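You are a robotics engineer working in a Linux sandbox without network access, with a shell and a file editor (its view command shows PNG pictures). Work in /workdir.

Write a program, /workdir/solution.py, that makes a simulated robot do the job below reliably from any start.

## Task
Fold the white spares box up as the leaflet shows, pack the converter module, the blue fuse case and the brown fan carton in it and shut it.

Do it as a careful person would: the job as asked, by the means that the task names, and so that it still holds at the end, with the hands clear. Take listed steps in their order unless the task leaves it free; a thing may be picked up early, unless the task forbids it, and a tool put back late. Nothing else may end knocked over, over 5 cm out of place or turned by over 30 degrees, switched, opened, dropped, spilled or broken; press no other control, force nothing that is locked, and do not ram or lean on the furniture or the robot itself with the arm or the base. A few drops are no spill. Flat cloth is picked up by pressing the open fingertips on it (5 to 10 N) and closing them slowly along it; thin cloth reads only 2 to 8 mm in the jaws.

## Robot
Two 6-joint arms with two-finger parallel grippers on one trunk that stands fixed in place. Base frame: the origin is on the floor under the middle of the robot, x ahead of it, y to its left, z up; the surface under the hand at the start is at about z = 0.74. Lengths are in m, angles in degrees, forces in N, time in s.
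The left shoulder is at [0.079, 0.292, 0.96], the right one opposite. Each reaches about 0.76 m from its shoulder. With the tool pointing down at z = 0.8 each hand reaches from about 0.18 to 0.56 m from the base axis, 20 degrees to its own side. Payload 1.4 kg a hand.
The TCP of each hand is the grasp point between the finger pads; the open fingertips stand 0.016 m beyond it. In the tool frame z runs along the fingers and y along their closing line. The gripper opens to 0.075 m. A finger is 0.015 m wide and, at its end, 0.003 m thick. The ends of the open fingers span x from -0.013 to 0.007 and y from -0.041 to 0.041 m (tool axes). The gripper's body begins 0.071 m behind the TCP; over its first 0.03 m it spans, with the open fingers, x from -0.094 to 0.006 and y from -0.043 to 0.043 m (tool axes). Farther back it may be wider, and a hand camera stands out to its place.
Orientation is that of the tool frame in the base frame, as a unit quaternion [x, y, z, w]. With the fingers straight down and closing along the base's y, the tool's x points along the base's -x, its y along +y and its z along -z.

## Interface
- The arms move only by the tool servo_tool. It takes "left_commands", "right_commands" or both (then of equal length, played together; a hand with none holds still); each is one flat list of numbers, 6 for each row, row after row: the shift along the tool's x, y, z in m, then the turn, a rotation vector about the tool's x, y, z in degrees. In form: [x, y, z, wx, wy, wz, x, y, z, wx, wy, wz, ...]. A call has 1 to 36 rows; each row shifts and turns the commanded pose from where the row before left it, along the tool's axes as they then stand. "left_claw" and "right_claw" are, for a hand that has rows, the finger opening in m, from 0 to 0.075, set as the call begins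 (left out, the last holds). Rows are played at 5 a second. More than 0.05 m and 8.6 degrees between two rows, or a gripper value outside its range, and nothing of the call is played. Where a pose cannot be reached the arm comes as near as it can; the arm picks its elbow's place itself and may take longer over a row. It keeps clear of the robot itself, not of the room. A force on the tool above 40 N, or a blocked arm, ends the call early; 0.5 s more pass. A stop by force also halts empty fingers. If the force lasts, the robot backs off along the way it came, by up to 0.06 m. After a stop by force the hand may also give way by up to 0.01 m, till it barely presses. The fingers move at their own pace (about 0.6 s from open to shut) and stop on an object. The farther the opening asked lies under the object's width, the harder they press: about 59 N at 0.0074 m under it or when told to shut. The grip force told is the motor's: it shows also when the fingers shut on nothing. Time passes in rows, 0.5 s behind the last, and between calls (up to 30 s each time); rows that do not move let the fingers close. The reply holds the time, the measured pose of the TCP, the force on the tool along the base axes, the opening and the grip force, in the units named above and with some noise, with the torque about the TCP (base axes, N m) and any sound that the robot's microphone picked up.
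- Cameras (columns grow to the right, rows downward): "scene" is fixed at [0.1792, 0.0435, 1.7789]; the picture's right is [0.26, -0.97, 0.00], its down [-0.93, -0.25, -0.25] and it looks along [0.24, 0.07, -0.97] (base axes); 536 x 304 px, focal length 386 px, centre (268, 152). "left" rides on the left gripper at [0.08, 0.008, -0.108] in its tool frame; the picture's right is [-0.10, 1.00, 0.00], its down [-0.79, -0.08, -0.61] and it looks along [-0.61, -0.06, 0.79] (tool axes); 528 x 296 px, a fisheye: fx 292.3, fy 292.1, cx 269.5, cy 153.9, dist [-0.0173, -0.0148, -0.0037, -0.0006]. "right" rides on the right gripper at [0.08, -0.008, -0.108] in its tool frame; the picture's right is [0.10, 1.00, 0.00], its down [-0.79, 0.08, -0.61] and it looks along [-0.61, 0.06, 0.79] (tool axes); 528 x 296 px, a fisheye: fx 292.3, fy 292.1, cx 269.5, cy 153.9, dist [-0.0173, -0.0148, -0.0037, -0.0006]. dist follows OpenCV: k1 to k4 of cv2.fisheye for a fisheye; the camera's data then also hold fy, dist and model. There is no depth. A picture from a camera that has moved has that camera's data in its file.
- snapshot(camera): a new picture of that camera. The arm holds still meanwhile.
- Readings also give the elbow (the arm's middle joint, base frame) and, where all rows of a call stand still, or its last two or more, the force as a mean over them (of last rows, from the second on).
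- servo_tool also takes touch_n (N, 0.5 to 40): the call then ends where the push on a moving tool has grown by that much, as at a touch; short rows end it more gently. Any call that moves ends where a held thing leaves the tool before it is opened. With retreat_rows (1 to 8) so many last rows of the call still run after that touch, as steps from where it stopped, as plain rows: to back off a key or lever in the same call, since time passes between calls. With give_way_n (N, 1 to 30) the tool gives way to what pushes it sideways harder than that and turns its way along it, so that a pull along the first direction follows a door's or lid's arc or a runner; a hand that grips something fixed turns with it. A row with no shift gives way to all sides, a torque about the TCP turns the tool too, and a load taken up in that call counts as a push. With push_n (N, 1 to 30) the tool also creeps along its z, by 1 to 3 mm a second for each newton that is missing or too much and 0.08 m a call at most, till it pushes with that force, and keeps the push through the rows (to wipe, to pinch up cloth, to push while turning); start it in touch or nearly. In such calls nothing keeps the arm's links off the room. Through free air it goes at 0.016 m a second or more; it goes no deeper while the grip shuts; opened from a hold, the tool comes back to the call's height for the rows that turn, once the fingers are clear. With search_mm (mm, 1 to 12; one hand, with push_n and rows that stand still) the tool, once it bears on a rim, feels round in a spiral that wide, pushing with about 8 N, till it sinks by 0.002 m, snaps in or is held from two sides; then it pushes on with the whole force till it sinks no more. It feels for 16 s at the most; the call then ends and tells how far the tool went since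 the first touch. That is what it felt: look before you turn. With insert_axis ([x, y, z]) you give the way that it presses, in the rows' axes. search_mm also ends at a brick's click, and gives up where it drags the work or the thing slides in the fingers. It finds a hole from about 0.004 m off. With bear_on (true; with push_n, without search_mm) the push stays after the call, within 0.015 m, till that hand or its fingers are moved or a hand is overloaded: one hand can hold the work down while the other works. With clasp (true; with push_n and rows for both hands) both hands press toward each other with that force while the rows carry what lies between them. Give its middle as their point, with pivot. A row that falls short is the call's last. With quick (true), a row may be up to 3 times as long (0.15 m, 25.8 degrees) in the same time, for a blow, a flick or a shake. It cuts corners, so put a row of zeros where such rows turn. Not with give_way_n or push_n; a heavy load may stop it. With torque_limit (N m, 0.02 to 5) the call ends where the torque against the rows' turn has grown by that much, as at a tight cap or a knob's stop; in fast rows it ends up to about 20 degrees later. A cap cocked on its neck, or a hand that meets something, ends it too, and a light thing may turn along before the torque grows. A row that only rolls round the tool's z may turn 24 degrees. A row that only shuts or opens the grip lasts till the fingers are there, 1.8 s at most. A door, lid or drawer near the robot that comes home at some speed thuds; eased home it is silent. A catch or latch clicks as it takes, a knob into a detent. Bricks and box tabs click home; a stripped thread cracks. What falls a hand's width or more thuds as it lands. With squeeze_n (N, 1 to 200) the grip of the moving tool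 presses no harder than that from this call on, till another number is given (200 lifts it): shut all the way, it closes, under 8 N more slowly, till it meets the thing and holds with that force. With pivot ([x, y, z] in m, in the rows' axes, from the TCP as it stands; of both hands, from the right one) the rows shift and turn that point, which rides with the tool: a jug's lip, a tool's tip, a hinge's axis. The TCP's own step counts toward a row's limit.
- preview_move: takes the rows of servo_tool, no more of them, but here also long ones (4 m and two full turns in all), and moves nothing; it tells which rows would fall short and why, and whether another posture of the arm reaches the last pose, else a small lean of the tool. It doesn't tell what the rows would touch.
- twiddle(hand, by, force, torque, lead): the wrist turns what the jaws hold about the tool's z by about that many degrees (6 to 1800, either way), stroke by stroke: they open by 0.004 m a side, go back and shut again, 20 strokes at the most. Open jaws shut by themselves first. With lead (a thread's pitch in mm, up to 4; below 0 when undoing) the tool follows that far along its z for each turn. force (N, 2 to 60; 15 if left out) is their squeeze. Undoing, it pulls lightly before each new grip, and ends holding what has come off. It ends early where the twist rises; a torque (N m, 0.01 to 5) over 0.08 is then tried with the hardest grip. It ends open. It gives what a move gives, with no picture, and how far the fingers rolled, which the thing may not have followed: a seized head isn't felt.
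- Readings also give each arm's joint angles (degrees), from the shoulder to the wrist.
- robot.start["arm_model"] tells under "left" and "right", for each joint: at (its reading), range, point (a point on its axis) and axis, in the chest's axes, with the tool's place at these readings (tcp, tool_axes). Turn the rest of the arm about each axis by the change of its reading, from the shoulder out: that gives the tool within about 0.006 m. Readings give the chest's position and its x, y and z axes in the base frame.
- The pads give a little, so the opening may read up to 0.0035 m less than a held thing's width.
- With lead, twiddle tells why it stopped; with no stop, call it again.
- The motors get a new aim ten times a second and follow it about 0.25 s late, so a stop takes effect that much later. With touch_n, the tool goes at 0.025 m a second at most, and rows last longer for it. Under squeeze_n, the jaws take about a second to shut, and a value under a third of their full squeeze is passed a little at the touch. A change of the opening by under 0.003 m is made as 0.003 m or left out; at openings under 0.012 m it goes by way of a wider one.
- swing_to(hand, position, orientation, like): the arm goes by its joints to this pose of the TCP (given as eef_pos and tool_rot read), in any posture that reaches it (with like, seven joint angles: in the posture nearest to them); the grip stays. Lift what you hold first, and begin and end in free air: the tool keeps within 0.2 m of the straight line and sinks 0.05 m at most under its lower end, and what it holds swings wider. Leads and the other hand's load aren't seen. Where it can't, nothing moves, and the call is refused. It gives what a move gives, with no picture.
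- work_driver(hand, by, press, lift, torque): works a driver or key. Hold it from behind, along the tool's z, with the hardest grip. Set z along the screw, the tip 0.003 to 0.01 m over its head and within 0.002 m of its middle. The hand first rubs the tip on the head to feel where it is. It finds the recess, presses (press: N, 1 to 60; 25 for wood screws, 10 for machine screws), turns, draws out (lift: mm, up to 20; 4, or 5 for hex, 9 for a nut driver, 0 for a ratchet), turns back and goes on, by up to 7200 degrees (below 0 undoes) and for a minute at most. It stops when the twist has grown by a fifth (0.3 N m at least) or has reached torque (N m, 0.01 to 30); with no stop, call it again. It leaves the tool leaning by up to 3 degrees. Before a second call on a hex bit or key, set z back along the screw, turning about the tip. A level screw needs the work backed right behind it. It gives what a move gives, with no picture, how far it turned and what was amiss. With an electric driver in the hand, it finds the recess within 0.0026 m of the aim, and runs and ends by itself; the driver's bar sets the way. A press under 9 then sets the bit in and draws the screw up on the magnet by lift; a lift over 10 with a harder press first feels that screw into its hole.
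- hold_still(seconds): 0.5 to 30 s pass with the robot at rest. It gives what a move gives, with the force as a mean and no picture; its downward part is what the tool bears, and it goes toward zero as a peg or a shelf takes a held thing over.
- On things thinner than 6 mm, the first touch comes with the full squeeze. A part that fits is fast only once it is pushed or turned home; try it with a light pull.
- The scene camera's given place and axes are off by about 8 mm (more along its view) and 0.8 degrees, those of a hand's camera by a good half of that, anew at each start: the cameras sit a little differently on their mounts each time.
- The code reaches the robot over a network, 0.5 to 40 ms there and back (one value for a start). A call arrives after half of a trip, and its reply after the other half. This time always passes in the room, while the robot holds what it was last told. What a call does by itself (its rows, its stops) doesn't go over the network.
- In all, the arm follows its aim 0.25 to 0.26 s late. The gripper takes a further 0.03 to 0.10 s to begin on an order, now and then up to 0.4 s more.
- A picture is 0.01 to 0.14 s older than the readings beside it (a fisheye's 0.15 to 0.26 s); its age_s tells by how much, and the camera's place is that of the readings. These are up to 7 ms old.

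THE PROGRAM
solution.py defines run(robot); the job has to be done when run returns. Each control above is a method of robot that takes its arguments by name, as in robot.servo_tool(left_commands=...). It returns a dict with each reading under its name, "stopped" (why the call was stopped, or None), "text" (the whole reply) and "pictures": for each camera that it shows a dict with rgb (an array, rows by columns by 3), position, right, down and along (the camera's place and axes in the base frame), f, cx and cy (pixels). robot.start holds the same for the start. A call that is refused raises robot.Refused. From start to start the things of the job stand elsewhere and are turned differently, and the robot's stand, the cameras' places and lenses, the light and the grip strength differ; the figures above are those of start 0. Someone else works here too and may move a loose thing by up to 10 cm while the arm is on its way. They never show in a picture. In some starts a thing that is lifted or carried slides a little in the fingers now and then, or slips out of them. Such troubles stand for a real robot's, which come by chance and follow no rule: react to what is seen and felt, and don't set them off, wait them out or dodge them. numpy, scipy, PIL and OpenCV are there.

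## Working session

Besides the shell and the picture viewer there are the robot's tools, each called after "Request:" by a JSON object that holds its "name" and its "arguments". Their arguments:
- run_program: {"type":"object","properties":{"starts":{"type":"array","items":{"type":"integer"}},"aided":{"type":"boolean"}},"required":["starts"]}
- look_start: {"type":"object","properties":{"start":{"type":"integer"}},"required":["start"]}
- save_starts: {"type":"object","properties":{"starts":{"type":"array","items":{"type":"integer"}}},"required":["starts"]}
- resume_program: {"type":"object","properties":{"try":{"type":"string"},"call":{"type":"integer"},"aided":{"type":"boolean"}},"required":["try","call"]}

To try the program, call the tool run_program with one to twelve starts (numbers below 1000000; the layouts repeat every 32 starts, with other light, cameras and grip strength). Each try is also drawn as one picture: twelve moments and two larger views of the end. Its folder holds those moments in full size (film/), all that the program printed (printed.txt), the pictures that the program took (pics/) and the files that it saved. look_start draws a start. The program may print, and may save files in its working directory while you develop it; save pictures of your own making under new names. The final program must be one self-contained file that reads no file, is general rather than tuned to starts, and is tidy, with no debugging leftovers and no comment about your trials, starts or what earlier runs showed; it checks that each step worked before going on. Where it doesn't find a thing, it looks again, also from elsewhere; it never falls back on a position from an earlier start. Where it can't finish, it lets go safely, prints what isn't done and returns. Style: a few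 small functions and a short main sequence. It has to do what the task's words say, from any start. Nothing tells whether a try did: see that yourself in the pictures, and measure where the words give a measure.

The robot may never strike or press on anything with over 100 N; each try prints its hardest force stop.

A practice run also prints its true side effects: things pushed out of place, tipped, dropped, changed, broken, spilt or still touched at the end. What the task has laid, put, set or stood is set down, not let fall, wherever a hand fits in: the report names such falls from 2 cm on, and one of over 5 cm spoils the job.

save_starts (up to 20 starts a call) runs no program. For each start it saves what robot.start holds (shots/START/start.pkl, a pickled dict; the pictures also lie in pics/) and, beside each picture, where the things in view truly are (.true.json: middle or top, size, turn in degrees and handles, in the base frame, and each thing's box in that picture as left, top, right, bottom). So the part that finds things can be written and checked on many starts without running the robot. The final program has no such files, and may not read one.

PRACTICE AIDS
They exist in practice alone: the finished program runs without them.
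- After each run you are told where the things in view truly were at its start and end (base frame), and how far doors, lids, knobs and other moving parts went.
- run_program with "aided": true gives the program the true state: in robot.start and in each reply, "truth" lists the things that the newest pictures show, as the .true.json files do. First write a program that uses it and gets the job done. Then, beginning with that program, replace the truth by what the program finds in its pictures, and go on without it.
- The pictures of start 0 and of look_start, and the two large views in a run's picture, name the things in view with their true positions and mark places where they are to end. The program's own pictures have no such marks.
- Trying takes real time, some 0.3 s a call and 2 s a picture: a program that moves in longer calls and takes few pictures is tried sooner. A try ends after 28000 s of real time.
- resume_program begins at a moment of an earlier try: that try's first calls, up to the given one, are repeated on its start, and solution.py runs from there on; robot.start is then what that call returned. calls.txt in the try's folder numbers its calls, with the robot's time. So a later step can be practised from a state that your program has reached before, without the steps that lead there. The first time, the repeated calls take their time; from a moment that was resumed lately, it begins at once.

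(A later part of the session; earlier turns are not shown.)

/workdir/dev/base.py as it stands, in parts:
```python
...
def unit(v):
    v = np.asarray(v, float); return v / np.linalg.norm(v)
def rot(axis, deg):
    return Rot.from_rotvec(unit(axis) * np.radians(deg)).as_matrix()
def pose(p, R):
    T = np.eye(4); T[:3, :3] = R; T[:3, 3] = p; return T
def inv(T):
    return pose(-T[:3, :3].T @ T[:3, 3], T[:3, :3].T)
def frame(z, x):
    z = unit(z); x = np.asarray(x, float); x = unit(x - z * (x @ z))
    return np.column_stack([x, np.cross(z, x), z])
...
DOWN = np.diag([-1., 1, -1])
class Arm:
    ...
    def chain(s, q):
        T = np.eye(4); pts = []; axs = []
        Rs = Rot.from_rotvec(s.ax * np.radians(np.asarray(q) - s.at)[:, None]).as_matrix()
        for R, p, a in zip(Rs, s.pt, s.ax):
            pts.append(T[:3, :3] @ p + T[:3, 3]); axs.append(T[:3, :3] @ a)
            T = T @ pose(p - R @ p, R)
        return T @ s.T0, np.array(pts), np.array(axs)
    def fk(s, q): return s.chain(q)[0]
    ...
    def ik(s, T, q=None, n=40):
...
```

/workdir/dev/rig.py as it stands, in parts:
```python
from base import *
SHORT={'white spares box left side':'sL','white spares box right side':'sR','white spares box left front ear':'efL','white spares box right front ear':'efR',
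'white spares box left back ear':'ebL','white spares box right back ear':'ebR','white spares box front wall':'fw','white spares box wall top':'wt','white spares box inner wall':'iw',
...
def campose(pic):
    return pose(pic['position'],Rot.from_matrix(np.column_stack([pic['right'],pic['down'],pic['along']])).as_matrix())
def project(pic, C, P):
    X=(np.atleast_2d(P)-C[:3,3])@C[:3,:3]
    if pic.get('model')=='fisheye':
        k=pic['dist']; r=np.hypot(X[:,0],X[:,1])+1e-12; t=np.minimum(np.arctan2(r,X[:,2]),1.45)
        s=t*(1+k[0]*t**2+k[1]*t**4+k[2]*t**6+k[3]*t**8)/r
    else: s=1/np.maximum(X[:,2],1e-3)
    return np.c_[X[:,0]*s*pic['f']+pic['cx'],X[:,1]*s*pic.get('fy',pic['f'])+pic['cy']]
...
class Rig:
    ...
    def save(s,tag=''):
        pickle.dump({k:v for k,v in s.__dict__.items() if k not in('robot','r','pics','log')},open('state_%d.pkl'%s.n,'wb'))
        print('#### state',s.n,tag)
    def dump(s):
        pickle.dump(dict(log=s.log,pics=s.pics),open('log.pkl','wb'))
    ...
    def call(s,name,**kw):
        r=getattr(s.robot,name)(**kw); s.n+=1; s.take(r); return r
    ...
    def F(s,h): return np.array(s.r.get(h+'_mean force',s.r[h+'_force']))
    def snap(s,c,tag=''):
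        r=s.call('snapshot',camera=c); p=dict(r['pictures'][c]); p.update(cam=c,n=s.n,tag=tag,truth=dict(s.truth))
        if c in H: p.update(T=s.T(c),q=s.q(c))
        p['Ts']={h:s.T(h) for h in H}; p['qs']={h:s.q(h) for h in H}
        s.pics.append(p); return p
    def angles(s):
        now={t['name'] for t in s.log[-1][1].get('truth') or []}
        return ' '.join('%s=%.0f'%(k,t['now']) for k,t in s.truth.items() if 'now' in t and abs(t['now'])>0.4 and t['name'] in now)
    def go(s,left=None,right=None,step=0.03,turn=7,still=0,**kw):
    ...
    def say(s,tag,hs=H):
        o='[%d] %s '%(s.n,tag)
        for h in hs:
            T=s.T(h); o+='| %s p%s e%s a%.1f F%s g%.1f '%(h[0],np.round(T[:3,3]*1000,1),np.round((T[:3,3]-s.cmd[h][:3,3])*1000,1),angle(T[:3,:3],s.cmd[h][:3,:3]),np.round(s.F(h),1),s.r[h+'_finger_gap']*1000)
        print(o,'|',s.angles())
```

View /workdir/v/o.png

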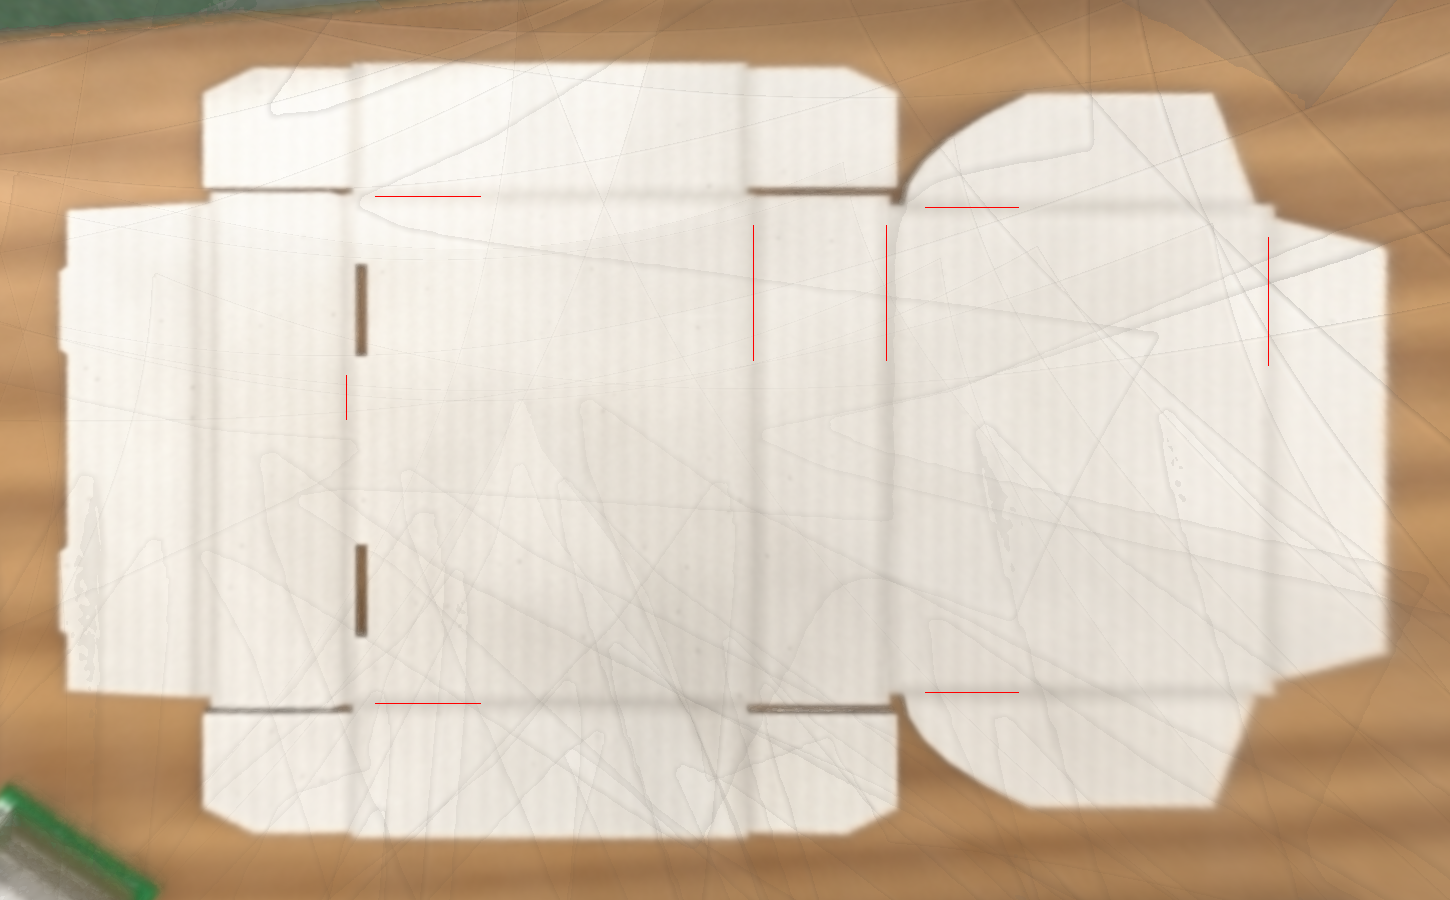

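```bash
cd /workdir; cat > dev/kin1.py <<'E'
from rig import *
from scipy.optimize import least_squares
pics=pickle.load(open('v/cal.pkl','rb'))
st=pickle.load(open('shots/0/start.pkl','rb'))
def D(x): return pose(x[:3],Rot.from_rotvec(x[3:]).as_matrix())
def lg(T): return np.r_[T[:3,3],Rot.from_matrix(T[:3,:3]).as_rotvec()]
for h in H:
    A=Arm(st['arm_model'][h],np.array(st['chest position'])); ps=[p for p in pics if p['cam']==h]
    print(h,'fk err',np.round([np.linalg.norm(lg(inv(A.fk(p['q']))@p['T'])[:3])*1000 for p in ps],1))
    M=inv(ps[0]['T'])@campose(ps[0]); print(M)
    def tau(q):
        T,pts,axs=A.chain(q); ms=[(1.2,(pts[1]+pts[2])/2,2),(1.0,(pts[2]+pts[3])/2,3),(0.45,pts[3]*.3+pts[4]*.7,4),(0.4,pts[5],5),(0.7,T[:3,3]+T[:3,:3]@[-0.04,0,-0.09],6)]
        t=np.zeros(6)
        for m,c,k in ms: t[:k]+=(np.cross(axs[:k],c-pts[:k])@[0,0,-9.81*m])
        return t
    for name,sel in [('offs',[1]*6+[0]*6+[0]*6),('offs+mount',[1]*12+[0]*6),('all',[1]*18)]:
        sel=np.array(sel)
        def res(v,pr=True):
            v=v*sel; o=[]
            for p in ps:
                dq=v[:6]+v[12:18]*tau(p['q'])
                T=A.fk(p['q']+dq)@inv(A.fk(p['q']))@p['T']
                e=lg(inv(p['C']@inv(M@D(v[6:12])))@T); o.append(np.r_[T[:3,:3]@e[:3]*1000,T[:3,:3]@e[3:]*57.3*3])
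            return np.r_[np.ravel(o),v[:6]/3,v[6:9]/0.004,v[9:12]/0.008,v[12:]/1.0] if pr else np.array(o)
        r=least_squares(res,np.zeros(18)); e=res(r.x,False)
        print(name,np.round(r.x[:6],2),np.round(r.x[6:9]*1000,1),np.round(np.degrees(r.x[9:12]),2),np.round(r.x[12:],2),'rms',np.round(e.std(0)/[1,1,1,3,3,3],2))
    print(np.round(e/[1,1,1,3,3,3],1))
E
python3 dev/kin1.py
```

```text
left fk err [0.1 0.4 0.6 0.6 0.3 0.5 0.3 0.5 0.7 0.3 0.3]
[[-0.0999 -0.7856 -0.6106  0.0795]
 [ 0.995  -0.078  -0.0624  0.0069]
 [ 0.0013 -0.6138  0.7895 -0.1076]
 [ 0.      0.      0.      1.    ]]
offs [-1.37  0.33 -0.9   2.77 -0.96  1.87] [0. 0. 0.] [0. 0. 0.] [0. 0. 0. 0. 0. 0.] rms [1.82 2.5  1.01 0.18 0.33 0.21]
offs+mount [-1.14  0.75 -0.7   1.8  -0.75  2.05] [ 1.9  2.2 -4.7] [ 0.44 -0.05 -0.17] [0. 0. 0. 0. 0. 0.] rms [0.99 1.94 1.12 0.23 0.3  0.18]
all [-1.16  1.36 -0.8   2.17 -0.76  2.01] [ 2.   0.8 -4. ] [ 0.31 -0.06 -0.18] [ 0.   -0.05 -0.09  0.94 -0.36 -0.  ] rms [0.7  1.89 0.95 0.22 0.26 0.18]
[[ 0.8 -0.9  0.8  0.1  0.3  0.1]
 [-0.7  2.3 -0.3  0.4  0.2  0.2]
 [ 0.5 -2.4  1.6 -0.3  0.1 -0.1]
 [-0.9  1.8 -0.4 -0.1 -0.1  0.1]
 [-1.1  2.6  0.1 -0.2 -0.2  0.2]
 [-0.9 -1.4  0.2  0.1 -0.4 -0.3]
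 [ 0.2  1.8 -0.6 -0.1 -0.6  0.2]
 [-1.7  0.8 -0.1  0.1  0.  -0.1]
 [-0.5  0.4  1.   0.3  0.2  0.3]
 [-0.3 -2.2 -0.5 -0.2 -0.1 -0.1]
 [-0.1 -2.7 -2.2 -0.2 -0.1 -0. ]]
right fk err [0.1 0.7 0.5 0.5 0.6 0.3 0.4]
[[ 0.0965 -0.7874 -0.6088  0.0794]
 [ 0.9953  0.078   0.0569 -0.0076]
 [ 0.0027 -0.6115  0.7913 -0.1083]
 [ 0.      0.      0.      1.    ]]
offs [-2.21  5.31 -6.35  5.78 -0.72 -5.36] [0. 0. 0.] [0. 0. 0.] [0. 0. 0. 0. 0. 0.] rms [2.47 3.7  3.98 0.45 0.49 0.36]
offs+mount [-2.02  3.52 -5.05  6.05 -0.25 -5.08] [-1.6  2.1 10.4] [0.99 0.49 0.25] [0. 0. 0. 0. 0. 0.] rms [2.19 1.41 2.14 0.41 0.49 0.32]
all [-2.09  5.35 -6.06  7.06 -0.15 -5.17] [-1.3 -0.6 13.3] [0.67 0.56 0.3 ] [-0.   -0.13 -0.09  1.5  -1.35  0.  ] rms [1.43 1.35 1.53 0.47 0.36 0.32]
[[ 0.1  0.7  3.  -0.5  0.6  0.1]
 [-2.9  0.8 -0.2  0.4 -0.1 -0.1]
 [-0.1 -1.7 -2.2  0.4 -0.2 -0.3]
 [-1.8  0.5 -1.5 -0.  -0.2  0. ]
 [-0.7  1.7 -0.4  0.1 -0.4  0.5]
 [-0.3 -1.2  0.5 -0.6 -0.5 -0.4]
 [ 1.9 -2.1  0.2  0.8 -0.6 -0.5]]
```

```bash
cd /workdir; python3 -c "
import sys; sys.path.insert(0,'dev')
from rig import *
L=pickle.load(open('runs/005_start0/log.pkl','rb'))
P={p['n']:p for p in L['pics']}
def up(p,x0,y0,x1,y1,s): 
    im=p['rgb'][y0:y1,x0:x1,::-1].astype(float)/255
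    return cv2.resize((im**0.6*255).astype(np.uint8),None,fx=s,fy=s,interpolation=cv2.INTER_CUBIC)
a=up(P[42],170,100,370,296,4); b=up(P[44],170,100,370,296,4); c=up(P[48],170,100,370,296,4); d=up(P[10],90,100,290,296,4)
cv2.imwrite('v/m.png',np.vstack([np.hstack([a,b]),np.hstack([c,d])])[:, :])
for n in (48,10):
  p=P[n]; print(project(p,inv(p['T'])@campose(p),np.array([[.007,0,.016],[.007,-.039,.016],[.007,.039,.016],[-.013,0,.016],[0.006,0.043,-0.071],[0.006,-0.043,-0.071]])))
"

```

```text
[[270.8283 116.0636]
 [194.354  123.4317]
 [349.3733 110.4086]
 [274.519  148.6815]
 [420.2698 266.2155]
 [132.2172 280.037 ]]
[[271.094  116.3928]
 [194.8199 123.7056]
 [349.3152 110.7736]
 [274.711  148.88  ]
 [420.0662 265.6441]
 [133.5415 279.8469]]
```

View /workdir/v/m.png

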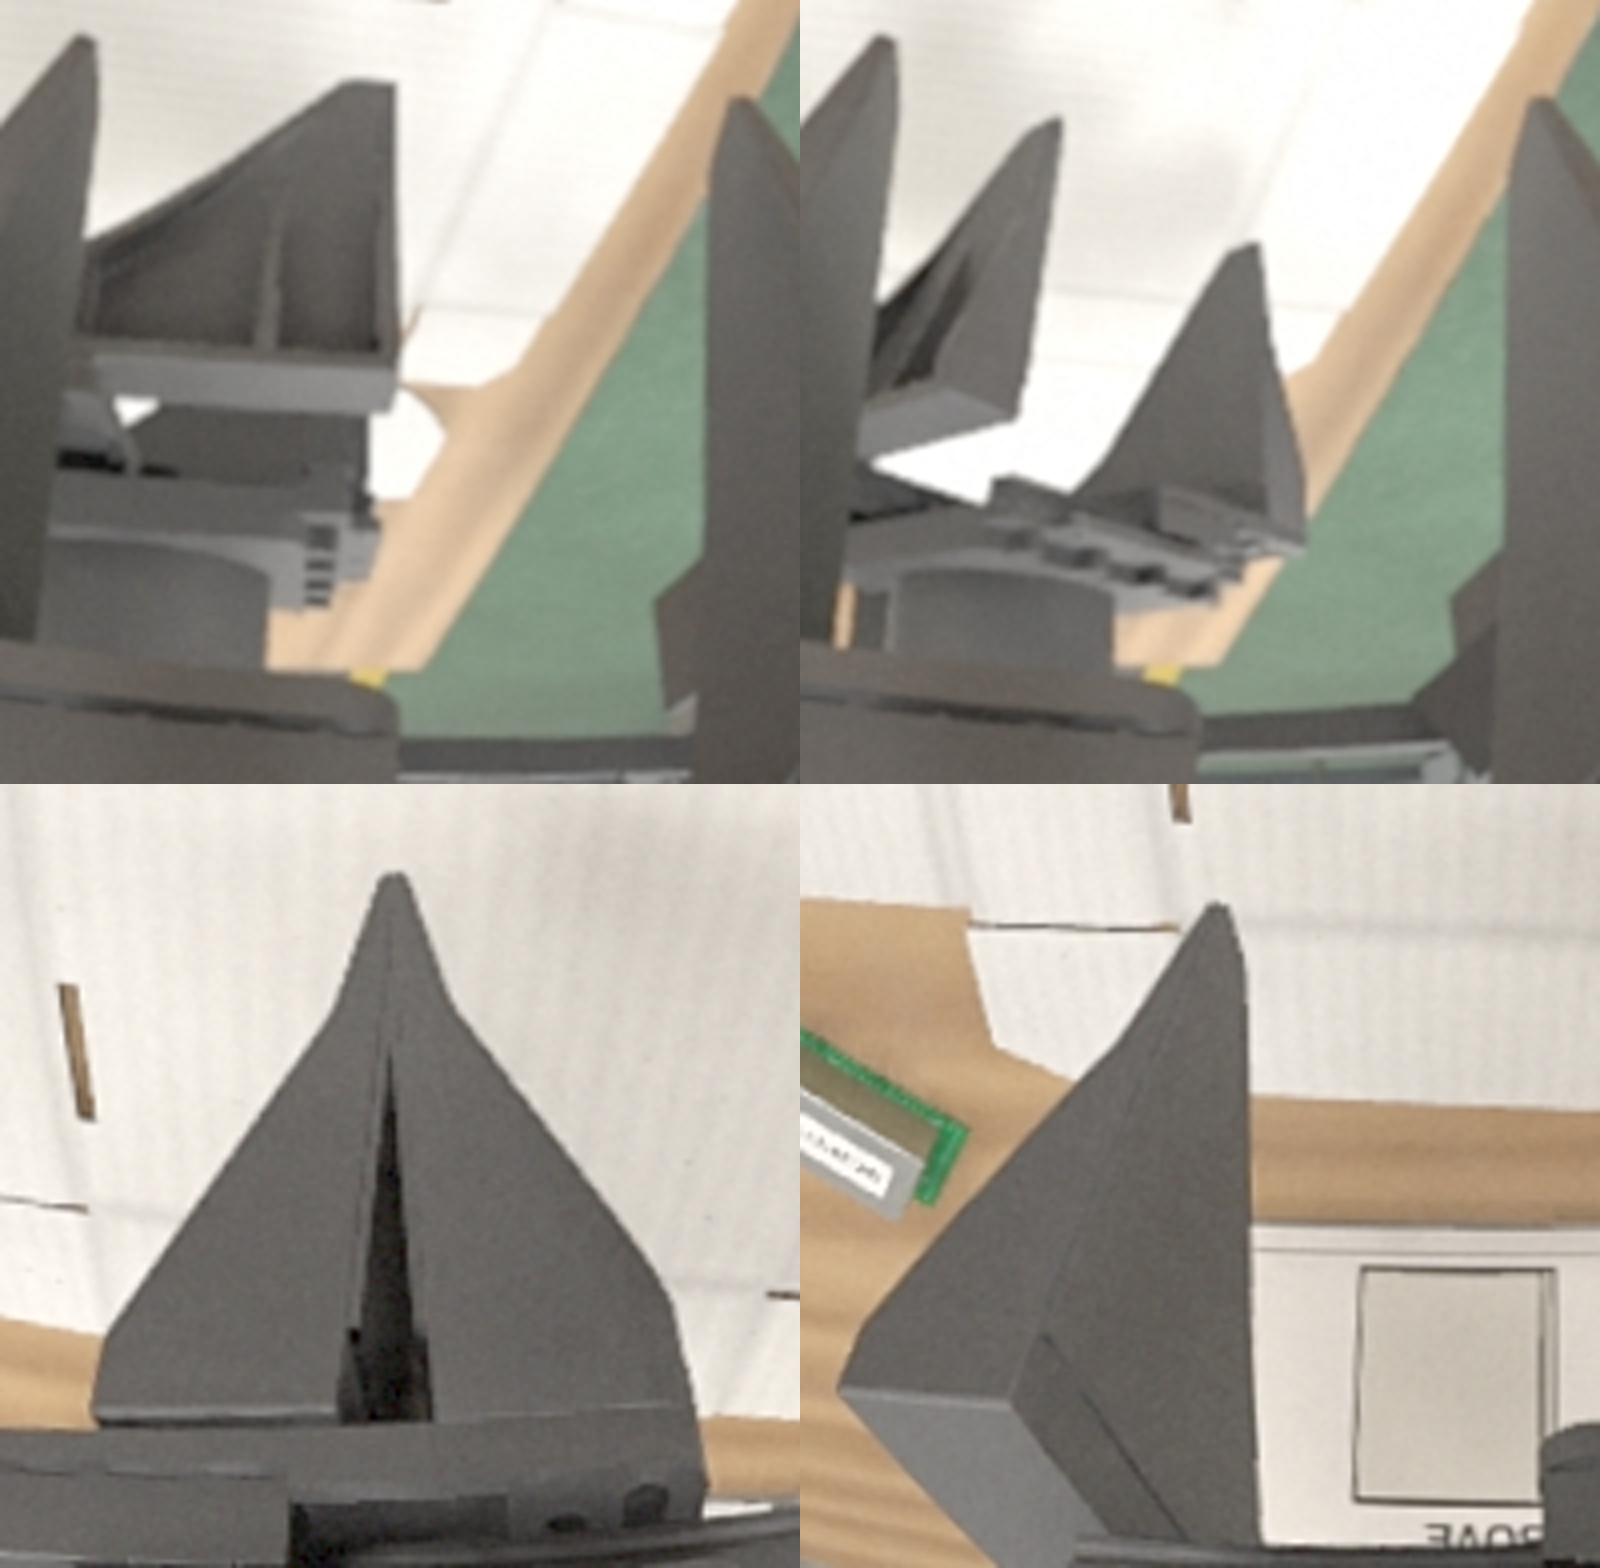

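```bash
cd /workdir; cat > dev/tips.py <<'E'
from rig import *
from scipy.optimize import least_squares
def find_tips(grey,pic,M):
    out=[]
    for s in (-1,1):
        u=project(pic,M,np.array([[.007,s*.0385,.016]]))[0]
        x0,y0=int(u[0])-32,int(u[1])-32
        w=cv2.resize(grey[y0:y0+72,x0:x0+64].astype(np.float32),None,fx=4,fy=4,interpolation=cv2.INTER_LINEAR)
        lo=np.percentile(w,3); 
        n,lab,st,_=cv2.connectedComponentsWithStats((w<lo+0.45*(np.percentile(w,60)-lo)).astype(np.uint8))
        k=np.bincount(lab[-1],minlength=n)[1:].argmax()+1
        ys,xs=np.nonzero(lab==k); top=ys<ys.min()+8
        out.append([x0+(xs[top].mean()+.5)/4-.5,y0+(ys.min())/4-.5, np.percentile(w,60)-lo])
    return np.array(out)
if __name__=='__main__':
    for h in H:
        E=[]
        for i in range(32):
            s=pickle.load(open('shots/%d/start.pkl'%i,'rb')); p=s['pictures'][h]
            M=inv(pose(s[h+'_eef_pos'],Rot.from_quat(s[h+'_tool_rot']).as_matrix()))@campose(p)
            t=find_tips(p['rgb'].max(2),p,M)
            r=least_squares(lambda x:(project(p,M,np.array([[.007,-.0385,.016],[.007,.0385,.016]])+x)-t[:,:2]).ravel(),np.zeros(3))
            if np.abs(r.fun).max()<2 and t[:,2].min()>70: E.append(np.r_[r.x*1000,r.fun[1],M[:3,3]*1000,p['f'],p['cx'],p['cy']])
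        E=np.array(E); print(h,len(E),np.round(E.mean(0),2),np.round(E.std(0),2),np.round(np.median(E,0),2),sep='\n')
    L=pickle.load(open('runs/005_start0/log.pkl','rb'))
    for h in H:
        ps=[p for p in L['pics'] if p['cam']==h and p['tag']=='cal']; p=ps[0]; M=inv(p['T'])@campose(p)
        for g in [np.max([p['rgb'].max(2) for p in ps],0),np.median([p['rgb'].max(2) for p in ps],0),ps[2]['rgb'].max(2)]:
            t=find_tips(g,p,M); r=least_squares(lambda x:(project(p,M,np.array([[.007,-.0385,.016],[.007,.0385,.016]])+x)-t[:,:2]).ravel(),np.zeros(3)); print(h,r.x*1000,r.fun)
E
python3 dev/tips.py
```

```text
left
32
[   0.06    0.33   -3.36   -0.11   79.44    7.82 -107.72  292.3   269.5   153.9 ]
[3.85 3.46 4.83 0.36 1.1  1.01 0.15 0.   0.   0.  ]
[  -0.02    0.32   -4.57   -0.14   79.22    7.74 -107.75  292.3   269.5   153.9 ]
right
28
[   0.77    0.42   -4.59   -0.01   79.78   -7.66 -108.33  292.3   269.5   153.9 ]
[4.26 2.38 4.47 0.55 0.47 0.49 0.19 0.   0.   0.  ]
[   1.47    0.66   -4.85   -0.01   79.76   -7.53 -108.36  292.3   269.5   153.9 ]
left [-2.8739 -1.5181 -0.1724] [-0.0375 -0.3566  0.0223  0.3472]
left [-2.8358 -1.5094 -0.2349] [-0.0372 -0.3536  0.0221  0.3443]
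left [-2.8629 -1.511  -0.1912] [-0.0374 -0.3559  0.0222  0.3465]
right [  6.6765   0.4565 -10.0419] [-0.0377  0.6427  0.0749 -0.6612]
right [ 6.6606  0.487  -9.8934] [-0.0451  0.7693  0.0898 -0.7916]
right [ 6.5927  0.4247 -9.9048] [-0.0383  0.6528  0.0761 -0.6716]
```

```bash
cd /workdir; cat > dev/t2.py <<'E'
from tips import *
from scipy.ndimage import map_coordinates
P={p['n']:p for p in pickle.load(open('v/cal.pkl','rb'))}
p=P[10]; M=inv(p['T'])@campose(p); M=inv(P[58]['T'])@campose(P[58])
t=find_tips(p['rgb'].max(2),p,M)
def sil(pic,M,y0,s):
    # outer edge of a finger on the plane x=.007, for heights z
    out=[]
    g=pic['rgb'].max(2).astype(float)
    for z in [0.018,0.017,0.016,0.015,0.014,0.012,0.008,0,-0.005,-0.01,-0.02,-0.03,-0.04,-0.05]:
        ys=y0+s*np.arange(0.03,-0.004,-0.0001)
        u=project(pic,M,np.c_[np.full(len(ys),.007),ys,np.full(len(ys),z)]); v=map_coordinates(g,[u[:,1],u[:,0]],order=1)
        k=np.argmax(v<(np.median(v[:40])+45)/2); out.append((ys[k]-y0)*s*1000 if k else np.nan)
    return np.round(out,1)
for yt in (.0385,.039,.0395,.04):
    r=least_squares(lambda x:(project(p,M,np.array([[.007,-yt,.016],[.007,yt,.016]])+x)-t[:,:2]).ravel(),np.zeros(3))
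    M2=M.copy(); M2[:3,3]-=r.x
    T=P[58]['C']@inv(M2)
    print(yt,r.x*1000,'tip z',[(T@[x,0,.016,1])[2] for x in(.007,-.005)],T[:3,2])
    for s in(-1,1): print(' open',sil(P[12],M2,s*.03745,s),'\n shut',sil(P[48],M2,0,s))
E
python3 dev/t2.py
```

```text
0.0385 [-2.6673 -1.6856 -0.4265] tip z [np.float64(0.7469822348705292), np.float64(0.7464977476510205)] [-0.0332 -0.1196 -0.9923]
 open [ nan  nan  nan  1.7  2.   2.4  3.1 26.6 21.6 17.  11.  14.8 19.4 26.2] 
 shut [ nan  nan  0.8  1.7  2.1  2.3  3.1  4.5  5.4  6.4 10.3 14.5 18.7 22.9]
 open [ nan  nan  1.1  1.9  2.1  2.4  3.1  4.6  5.5  6.4 10.4 14.6 18.7 22.1] 
 shut [ nan  nan  nan  1.3  1.6  2.1  2.7  4.1  5.1  6.   9.9 14.1 18.3 22. ]
0.039 [-3.6428 -1.795   1.1779] tip z [np.float64(0.7453637348042738), np.float64(0.7448792475847651)] [-0.0332 -0.1196 -0.9923]
 open [ nan  nan  nan  2.2  2.6  2.9  3.6  4.9 22.7 18.1 11.3 15.3 19.7 25.7] 
 shut [ nan  nan  0.8  1.7  2.1  2.3  3.1  4.5  5.4  6.4 10.2 14.4 18.6 22.8]
 open [ nan  nan  1.7  2.4  2.6  2.9  3.7  5.1  6.   6.9 10.9 15.1 19.1 22.7] 
 shut [ nan  nan  nan  1.3  1.6  2.1  2.7  4.1  5.1  6.   9.9 14.  18.2 22.1]
0.0395 [-4.6182 -1.9044  2.7822] tip z [np.float64(0.7437452347403496), np.float64(0.7432607475208409)] [-0.0332 -0.1196 -0.9923]
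 open [ nan  nan  nan  2.7  3.1  3.4  4.2  5.2 23.7 19.1 11.7 15.7 20.1  nan] 
 shut [ nan  nan  0.8  1.7  2.1  2.3  3.1  4.5  5.5  6.4 10.1 14.4 18.6 22.8]
 open [ nan  nan  2.2  2.9  3.1  3.4  4.2  5.7  6.5  7.4 11.3 15.5 19.6 23.3] 
 shut [ nan  nan  nan  1.3  1.6  2.1  2.8  4.1  5.1  6.   9.8 14.  18.1 22.2]
0.04 [-5.5937 -2.0139  4.3866] tip z [np.float64(0.7421267346543575), np.float64(0.7416422474348489)] [-0.0332 -0.1196 -0.9923]
 open [ nan  nan  nan  3.2  3.6  3.9  4.7  5.8 24.8 20.2 12.2 16.2 20.5 24.6] 
 shut [ nan  nan  0.8  1.8  2.2  2.4  3.1  4.6  5.6  6.4 10.1 14.3 18.4 22.7]
 open [ nan  nan  2.7  3.4  3.6  3.9  4.7  6.2  7.   7.9 11.7 15.9 20.1 23.9] 
 shut [ nan  nan  nan  1.3  1.6  2.1  2.8  4.1  5.2  6.   9.7 13.9 18.  22.1]
```

```bash
cd /workdir; cat > dev/cal.py <<'E'
from rig import *
from tips import find_tips
from scipy.optimize import least_squares
from scipy.ndimage import map_coordinates
def D(x): return pose(x[:3],Rot.from_rotvec(x[3:]).as_matrix())
def lg(T): return np.r_[T[:3,3],Rot.from_matrix(T[:3,:3]).as_rotvec()]
def app(T,P): return np.asarray(P)@T[:3,:3].T+T[:3,3]
SEG={'iw':[[(0,-193.3),(33,-193.3)],[(41,-196.2),(69,-196.2)],[(77,-193.3),(93,-193.3)],[(96.3,-189),(98.8,-143)]],
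'ef':[[(107,-138.9),(141,-138.9)],[(144.2,-136.1),(151.5,-121.7)],[(153,-117),(153,-82)]],'s':[[(155,-75),(155,75)]],
'eb':[[(153.1,82),(153.1,115)],[(152.4,120.2),(144.5,135.9)],[(140,138.7),(108,138.7)]],
'w':[[(108.4,144.5),(119.9,154)],[(121.9,156.3),(130.6,168.5)],[(133,172.4),(140.6,187.2)],[(142.6,193),(142.6,261)],[(140.3,265.8),(101.3,281.2)]],
'fl':[[(92.4,291.2),(81.9,330.8)],[(79,334.2),(0,334.2)]],'base':[[(72,-77.9),(40,-77.9)],[(40,-73.3),(72,-73.3)],[(37.7,-76.5),(37.7,-74.7)],[(74.5,-74.7),(74.5,-76.5)]]}
def samples():
    S=[];N=[]
    for k,v in SEG.items():
        for a,b in np.array(v,float)/1000:
            n=max(2,int(np.linalg.norm(b-a)/0.004)); d=unit(b-a)
            for t in np.linspace(0,1,n):
                p=a+(b-a)*t
                for m in (1,-1): S.append((p[0]*m,p[1],0.003,d[1]*m,-d[0],0)); N.append(k+('' if k in('iw','fl','base') else 'R' if m>0 else 'L'))
    return np.array(S),np.array(N)
S,SN=samples()
def meas(p,C,P,Nn,R):
    u=project(p,C,P); t=project(p,C,P+0.001*np.cross([0,0,1],Nn))-u; o=project(p,C,P+0.001*Nn)-u
    n=np.c_[t[:,1],-t[:,0]]; n/=np.linalg.norm(n,axis=1,keepdims=True)+1e-12; n*=np.sign((n*o).sum(1))[:,None]
    k=np.arange(-R-3,R+3.01,0.5); U=u[:,None]+n[:,None]*k[None,:,None]
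    im=p['rgb'].astype(float); f=lambda c:map_coordinates(im[:,:,c],[U[...,1],U[...,0]],order=1,cval=np.nan)
    b=f(2); r=f(0)
    gr=np.nan_to_num(b[:,4:-8]-b[:,8:-4])
    sc=gr*np.exp(-0.5*(k[6:-6]/R/1.2)**2)
    j=np.clip(sc.argmax(1),1,gr.shape[1]-2); I=np.arange(len(j))
    a0,a1,a2=gr[I,j-1],gr[I,j],gr[I,j+1]; off=k[6+j]+0.5*np.clip(0.5*(a0-a2)/(a0-2*a1+a2-1e-9),-1,1)
    ok=(a1>35)&(b[I,j+1]>120)&(r[I,j+10]>b[I,j+10]*1.25)&(r[I,j+10]>70)
    return ok,u+n*off[:,None],n
def fitcam(p,C,Rs=(25,18,12,8,5,3,2.5),skip=()):
    """C: camera pose in the box frame"""
    s=S[~np.isin(SN,skip)]; x=np.zeros(6)
    for R in Rs:
        ok,m,n=meas(p,C@D(x),s[:,:3],s[:,3:],R)
        r=least_squares(lambda x:np.r_[((project(p,C@D(x),s[ok,:3])-m[ok])*n[ok]).sum(1),x[:3]*R*20,x[3:]*R*4],x,loss='cauchy',f_scale=R/5); x=r.x
    return C@D(x),int((np.abs(r.fun)<0.6).sum())
TIP=np.array([[.0072,-.0386,.012],[.0072,.0386,.012]])
def mount(ps):
    p=ps[0]; Ms=np.array([lg(inv(q['T'])@campose(q)) for q in ps]); M=D(Ms.mean(0))
    t=find_tips(np.max([q['rgb'].max(2) for q in ps],0),p,M)
    r=least_squares(lambda x:(project(p,M,TIP+x)-t[:,:2]).ravel(),np.zeros(3)); M[:3,3]-=r.x
    return M
def truebox(g):
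    t=g.truth; b=t['white spares box']; c=np.array(b['centre']); c[2]=0.74
    if abs(t['bw']['now'])<0.5 and abs(t['lid']['now'])<0.5: d=np.array(t['lid']['centre'])-np.array(t['fw']['pivot'])
    else: d=np.array(t['bw']['pivot'])-np.array(t['fw']['pivot'])
    return pose(c,rot([0,0,1],np.degrees(np.arctan2(d[1],d[0]))-90))
def calibrate(g,h,ps,B):
    A=g.arm[h]; M=mount(ps); obs=[]; dq=np.zeros(6)
    for p in ps:
        T=A.fk(p['q']+dq)@inv(A.fk(p['q']))@p['T']
        C,n=fitcam(p,inv(B)@T@M); obs.append((p['q'],p['T'],B@C@inv(M)))
        def res(v):
            o=[]
            for q,T,X in obs:
                e=lg(inv(X)@A.fk(q+v)@inv(A.fk(q))@T); o.append(np.r_[e[:3]*1000,e[3:]*57.3*3])
            return np.r_[np.ravel(o),v/3]
        r=least_squares(res,dq); dq=r.x
    print(h,'dq',np.round(dq,2),'rms',np.round(r.fun[:-6].reshape(-1,6).std(0),1))
    g.__dict__.setdefault('dq',{})[h]=dq; g.__dict__.setdefault('M',{})[h]=M
def true(g,h):
    A=g.arm[h]; q=g.q(h); return A.fk(q+g.dq[h])@inv(A.fk(q))@g.T(h)
def aim(g,h,T,q0=None):
    A=g.arm[h]; A2=A.rng; A.rng=A2+g.dq[h][:,None]
    q,e=A.ik(T,(g.q(h) if q0 is None else q0)+g.dq[h]); A.rng=A2
    if e>5e-4 or (np.abs(q-g.dq[h]-A2.mean(1))>np.diff(A2,axis=1)[:,0]/2-1.5).any(): print('UNREACH',h,np.round(T[:3,3],3),np.round(q-g.dq[h]),round(e,4))
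    return A.fk(q-g.dq[h])
def tool(g,tip,z,x,pt=(0,0,0.016)):
    """pose of the TCP with tool point pt at tip (mm, box frame)"""
    R=frame(z,x); return g.B@pose(np.array(tip)/1000-R@np.array(pt),R)
def mv(g,left=None,right=None,**kw):
    f=lambda h,w: None if w is None else [aim(g,h,T) for T in ([w] if isinstance(w,np.ndarray) else w)]
    return g.go(f('left',left),f('right',right),**kw)
def rep(g,tag,hs=H):
    o='[%d] %s '%(g.n,tag); B=truebox(g)
    for h in hs:
        T=inv(B)@true(g,h); o+='| %s tip%s e%s F%s g%.1f '%(h[0],np.round(app(T,[0,0,.016])*1000,1),np.round(B[:3,:3].T@(g.T(h)[:3,3]-g.cmd[h][:3,3])*1000,1),np.round(B[:3,:3].T@g.F(h),1),g.r[h+'_finger_gap']*1000)
    b=g.truth['white spares box']; d=inv(g.B)@B
    print(o,'| box',np.round(d[:2,3]*1000),'%.1f t%s |'%(np.degrees(np.arctan2(d[1,0],d[0,0])),b['tilt']),g.angles(),*[v for k,v in g.r.items() if 'sound' in k or 'hear' in k])
E
cat > solution.py <<'E'
import sys; sys.path.insert(0,'/workdir/dev')
from cal import *
def run(robot):
    g=Rig(robot)
    try: main(g)
    finally: g.dump()
def main(g):
    P=pose; g.B=B=truebox(g)
    g.go(left=P([0.30,0.2,1.0],DOWN),right=P([0.25,-0.3,1.0],DOWN),still=1)
    ps=[]
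    for p,R in [([0.30,0.2,1.0],DOWN),([0.34,0.3,0.9],DOWN),([0.33,0.1,0.85],DOWN),([0.43,0.15,0.86],rot([0,0,1],-70)@DOWN),([0.42,0.15,0.83],rot([1,0,0],-30)@DOWN)]:
        g.go(left=P(p,R),still=1); ps.append(g.snap('left','cal'))
    calibrate(g,'left',ps,B)
    g.go(left=P([0.3,0.4,0.95],DOWN)); ps=[]
    for p,R in [([0.30,-0.1,1.0],DOWN),([0.34,0.0,0.88],DOWN),([0.36,0.0,0.86],rot([0,0,1],90)@DOWN),
        ([0.42,0.1,0.85],rot([0,0,1],50)@rot([0,1,0],-25)@DOWN),([0.40,0.08,0.84],rot([1,0,0],30)@DOWN)]:
        g.go(right=P(p,R),still=1); ps.append(g.snap('right','cal'))
    calibrate(g,'right',ps,B)
    g.go(right=P([0.3,-0.2,0.95],DOWN),right_claw=0)
    g.go(left=P([0.4,0.2,0.85],DOWN),left_claw=0)
    g.save('calibrated')
    for ax,a in [('y',0),('y',-20),('y',-40),('y',15),('x',-20),('x',-40),('x',-55),('x',25)]:
        R=rot([0,1,0] if ax=='y' else [1,0,0],a)@rot([0,0,1],-90 if ax=='y' and False else 0)@DOWN
        tip=[-40 if ax=='x' or a>=0 else 40,60 if a<25 else 190,0]
        T=lambda z: tool(g,[tip[0],tip[1],z],R[:,2],R[:,0])
        mv(g,left=[T(40),T(15)]); mv(g,left=T(-8),step=0.006,still=2); rep(g,'%s %d'%(ax,a),['left'])
        p=g.snap('left','sup'); C,n=fitcam(p,inv(B)@true(g,'left')@g.M['left'],(12,8,5,3,2.5)); X=C@inv(g.M['left'])
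        print('   n',n,'tcp z %.1f'%(X[2,3]*1000-3),'down in tool',np.round(-X[2,:3],3),'kin err',np.round((X[:3,3]-(inv(B)@true(g,'left'))[:3,3])*1000,1))
        mv(g,left=T(40))
E
```

```text
(no output)
```

Request:
{"name": "run_program", "arguments": {"starts": [0], "aided": true}}

```text
start 0: the program ran to its end; ended at 68 s after 56 calls; force stops 0; side effects: none; picture: runs/006_start0/film.png
truly, at the start (base frame, m): white spares box middle [0.415, 0.133, 0.741], turned -5.0 degrees; converter module middle [0.571, -0.081, 0.749], turned -130.0 degrees; white spares box inside top [0.415, 0.135, 0.743], turned -5.0 degrees; blue fuse case middle [0.406, -0.308, 0.749], turned -120.0 degrees; brown fan carton middle [0.434, -0.145, 0.749], turned 18.0 degrees; white spares box left side middle [0.287, 0.144, 0.741], turned to 0.0 degrees (shut 90.0, open 0.0); white spares box back wall middle [0.424, 0.241, 0.741], turned to -0.0 degrees (shut 90.0, open 0.0); white spares box left back ear middle [0.297, 0.251, 0.741], turned to 0.0 degrees (shut 90.0, open 0.0); white spares box front wall middle [0.406, 0.025, 0.741], turned to -0.0 degrees (shut 90.0, open 0.0); white spares box left front ear middle [0.278, 0.037, 0.741], turned to -0.0 degrees (shut 90.0, open 0.0); white spares box wall top middle [0.403, -0.005, 0.741], turned to -0.0 degrees (shut 90.0, open 0.0); white spares box right side middle [0.543, 0.122, 0.741], turned to 0.0 degrees (shut 90.0, open 0.0); white spares box lid middle [0.433, 0.344, 0.741], turned to 0.0 degrees (shut 90.0, open 0.0); white spares box left lid wing middle [0.317, 0.357, 0.741], turned to 0.0 degrees (shut 90.0, open 0.0); white spares box right back ear middle [0.552, 0.229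, 0.741], turned to 0.0 degrees (shut 90.0, open 0.0); white spares box inner wall middle [0.4, -0.034, 0.741], turned to -0.0 degrees (shut 90.0, open 0.0)
truly, at the end (base frame, m): white spares box middle [0.423, 0.131, 0.742], turned -5.0 degrees; converter module middle [0.571, -0.081, 0.749], turned -130.0 degrees; white spares box inside top [0.423, 0.132, 0.743], turned -5.0 degrees; blue fuse case middle [0.406, -0.308, 0.749], turned -120.0 degrees; brown fan carton middle [0.434, -0.145, 0.749], turned 18.0 degrees; white spares box lid middle [0.442, 0.341, 0.741], turned to 0.1 degrees (shut 90.0, open 0.0); white spares box left lid wing middle [0.325, 0.355, 0.742], turned to 0.0 degrees (shut 90.0, open 0.0); white spares box back wall middle [0.432, 0.238, 0.742], turned to -0.1 degrees (shut 90.0, open 0.0); white spares box left back ear middle [0.305, 0.249, 0.742], turned to 0.0 degrees (shut 90.0, open 0.0); white spares box lid flap middle [0.45, 0.439, 0.742], turned to 0.0 degrees (shut 90.0, open 0.0); white spares box right lid wing middle [0.559, 0.334, 0.742], turned to 0.0 degrees (shut 90.0, open 0.0); white spares box right back ear middle [0.56, 0.226, 0.742], turned to 0.0 degrees (shut 90.0, open 0.0); white spares box left side middle [0.295, 0.142, 0.742], turned to 0.1 degrees (shut 90.0, open 0.0); white spares box right side middle [0.551, 0.119, 0.742], turned to 0.0 degrees (shut 90.0, open 0.0); white spares box inner wall middle [0.408, -0.036, 0.742], turned to -0.0 degrees (shut 90.0, open 0.0); white spares box front wall middle [0.413, 0.023, 0.742], turned to 0.1 degrees (shut 90.0, open 0.0)
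truly, parts that move: white spares box left side turns from 90 (shut) to 0 (open) degrees: 0 at the start, 0 to 0.1 on the way, 0.1 at the end; white spares box back wall turns from 90 (shut) to 0 (open) degrees: -0 at the start, -0.1 to -0 on the way, -0.1 at the end; white spares box left back ear turns from 90 (shut) to 0 (open) degrees: 0 at the start, 0 to 0 on the way, 0 at the end; white spares box front wall turns from 90 (shut) to 0 (open) degrees: -0 at the start, -0 to 0.1 on the way, 0.1 at the end; white spares box left front ear turns from 90 (shut) to 0 (open) degrees: -0 at the start, -0 to -0 on the way, 0 at the end; white spares box wall top turns from 90 (shut) to 0 (open) degrees: -0 at the start, -0 to -0 on the way, -0 at the end; white spares box right side turns from 90 (shut) to 0 (open) degrees: 0 at the start, 0 to 0 on the way, 0 at the end; white spares box lid turns from 90 (shut) to 0 (open) degrees: 0 at the start, 0 to 0.1 on the way, 0.1 at the end
left dq [-1.23  1.24 -1.31  2.3  -0.86  1.88] rms [0.7 2.5 0.9 0.6 0.9 0.4]
right dq [-2.05  4.12 -5.29  6.34 -0.83 -5.32] rms [2.1 2.  2.8 1.1 1.6 0.3]
#### state 24 calibrated
[26] y 0 | l tip[-39.5  59.1  -0.1] e[ 0.4 -0.8  7.8] F[-1.7  0.5  5.2] g0.0  | box [0. 0.] -0.0 t0 | 
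   n 119 tcp z 15.4 down in tool [-0.002  0.008  1.   ] kin err [1.1 2.1 2.5]
[30] y -20 | l tip[41.2 58.7  2.7] e[ 1.1 -1.3 10.6] F[-1.9 -0.1  5.3] g0.0  | box [0. 0.] -0.0 t0 | 
   n 118 tcp z 16.5 down in tool [0.34 0.01 0.94] kin err [ 0.3 -0.4  1.8]
[34] y -40 | l tip[40.7 59.5  4.9] e[ 8.3 -1.9 12.7] F[-1.5  0.2  4.7] g0.0  | box [ 8. -1.] -0.2 t0 | 
   n 130 tcp z 15.4 down in tool [0.669 0.023 0.743] kin err [-7.7  2.7  1.6]
[38] y 15 | l tip[-46.9  60.    1.4] e[ 1.3 -1.3  9.4] F[-1.9  0.   4.2] g0.0  | box [ 8. -1.] -0.2 t0 | 
   n 76 tcp z 16.7 down in tool [-0.254 -0.006  0.967] kin err [-4.5  1.   2.8]
[42] x -20 | l tip[-46.9  60.7  -0.3] e[ 1.3 -0.5  7.7] F[-0.   0.4  3.9] g0.0  | box [ 8. -1.] -0.2 t0 | 
   n 106 tcp z 15.0 down in tool [-0.002  0.336  0.942] kin err [-7.5  0.8  3.2]
[46] x -40 | l tip[-48.   60.3  -1. ] e[ 0.3 -0.9  6.8] F[-2.5  0.2  3.8] g0.0  | box [ 8. -1.] -0.2 t0 | 
   n 97 tcp z 12.9 down in tool [-0.017  0.647  0.763] kin err [-6.6  0.   4.7]
[50] x -55 | l tip[-49.   59.3  -1.1] e[-0.8 -1.8  6.6] F[-2.  -0.9  2.8] g0.0  | box [ 8. -1.] -0.2 t0 | 
   n 84 tcp z 10.1 down in tool [-0.013  0.824  0.566] kin err [-4.1 -0.5  5.2]
[54] x 25 | l tip[-46.6 190.3   0.6] e[ 2.1 -0.8  8.5] F[-1.2 -1.   5.6] g0.0  | box [ 8. -1.] -0.2 t0 | 
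   n 81 tcp z 14.9 down in tool [ 0.009 -0.411  0.912] kin err [-5.7  1.6  2.8]
```

```bash
cd /workdir; cut -c1-200 $(ls -d runs/*|tail -1)/printed.txt
```

```text
left dq [-1.23  1.24 -1.31  2.3  -0.86  1.88] rms [0.7 2.5 0.9 0.6 0.9 0.4]
right dq [-2.05  4.12 -5.29  6.34 -0.83 -5.32] rms [2.1 2.  2.8 1.1 1.6 0.3]
#### state 24 calibrated
[26] y 0 | l tip[-39.5  59.1  -0.1] e[ 0.4 -0.8  7.8] F[-1.7  0.5  5.2] g0.0  | box [0. 0.] -0.0 t0 | 
   n 119 tcp z 15.4 down in tool [-0.002  0.008  1.   ] kin err [1.1 2.1 2.5]
[30] y -20 | l tip[41.2 58.7  2.7] e[ 1.1 -1.3 10.6] F[-1.9 -0.1  5.3] g0.0  | box [0. 0.] -0.0 t0 | 
   n 118 tcp z 16.5 down in tool [0.34 0.01 0.94] kin err [ 0.3 -0.4  1.8]
[34] y -40 | l tip[40.7 59.5  4.9] e[ 8.3 -1.9 12.7] F[-1.5  0.2  4.7] g0.0  | box [ 8. -1.] -0.2 t0 | 
   n 130 tcp z 15.4 down in tool [0.669 0.023 0.743] kin err [-7.7  2.7  1.6]
[38] y 15 | l tip[-46.9  60.    1.4] e[ 1.3 -1.3  9.4] F[-1.9  0.   4.2] g0.0  | box [ 8. -1.] -0.2 t0 | 
   n 76 tcp z 16.7 down in tool [-0.254 -0.006  0.967] kin err [-4.5  1.   2.8]
[42] x -20 | l tip[-46.9  60.7  -0.3] e[ 1.3 -0.5  7.7] F[-0.   0.4  3.9] g0.0  | box [ 8. -1.] -0.2 t0 | 
   n 106 tcp z 15.0 down in tool [-0.002  0.336  0.942] kin err [-7.5  0.8  3.2]
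[46] x -40 | l tip[-48.   60.3  -1. ] e[ 0.3 -0.9  6.8] F[-2.5  0.2  3.8] g0.0  | box [ 8. -1.] -0.2 t0 | 
   n 97 tcp z 12.9 down in tool [-0.017  0.647  0.763] kin err [-6.6  0.   4.7]
[50] x -55 | l tip[-49.   59.3  -1.1] e[-0.8 -1.8  6.6] F[-2.  -0.9  2.8] g0.0  | box [ 8. -1.] -0.2 t0 | 
   n 84 tcp z 10.1 down in tool [-0.013  0.824  0.566] kin err [-4.1 -0.5  5.2]
[54] x 25 | l tip[-46.6 190.3   0.6] e[ 2.1 -0.8  8.5] F[-1.2 -1.   5.6] g0.0  | box [ 8. -1.] -0.2 t0 | 
   n 81 tcp z 14.9 down in tool [ 0.009 -0.411  0.912] kin err [-5.7  1.6  2.8]
```

```bash
cd /workdir; cat > solution.py <<'E'
import sys; sys.path.insert(0,'/workdir/dev')
from cal import *
def run(robot):
    g=Rig(robot,'/workdir/runs/006_start0/state_24.pkl')
    try: main(g)
    finally: g.dump()
def arc(a,r,off=0):
    a=np.radians(a); return [-101.5-r*np.cos(a)-off*np.sin(a),20,1.5+r*np.sin(a)-off*np.cos(a)]
def main(g):
    zr=unit([0.25,0.55,-1]); R=lambda z:tool(g,[20,-50,z],zr,[-0.5,-1,0])
    zl=unit([0.55,0,-1]); L=lambda p,z=zl:tool(g,p,z,[0,1,0])
    mv(g,left=L([-170,20,50]),right=R(50))
    mv(g,left=L([-168,20,15]),right=R(12))
    mv(g,left=L([-166,20,-4]),right=R(-18),step=0.008,still=1); rep(g,'down')
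    mv(g,left=L([-155,20,-3]),step=0.004,still=1); rep(g,'at edge')
    mv(g,left=L([-147,20,-2]),step=0.004,still=1); rep(g,'push')
    g.snap('left'); 
    for a in (5,10,20,30,45):
        mv(g,left=L(arc(a,45)),step=0.004,still=1); rep(g,'arc %d'%a,['left'])
    g.snap('scene')
    g.save('45')
    for top in (60,90,120):
        mv(g,left=[L(arc(a,42,3)) for a in range(45,top+1,15)],step=0.01,still=2); rep(g,'arc %d'%top,['left'])
        mv(g,left=[L(arc(a,42,3)) for a in range(top,14,-15)],step=0.01,still=2); rep(g,'back',['left'])
    g.call('hold_still',seconds=10); rep(g,'wait',['left'])
    g.snap('scene')
E
cat > last.sh <<'E'
cut -c1-${1:-220} $(ls -d /workdir/runs/*|tail -1)/printed.txt
E
```

```text
(no output)
```

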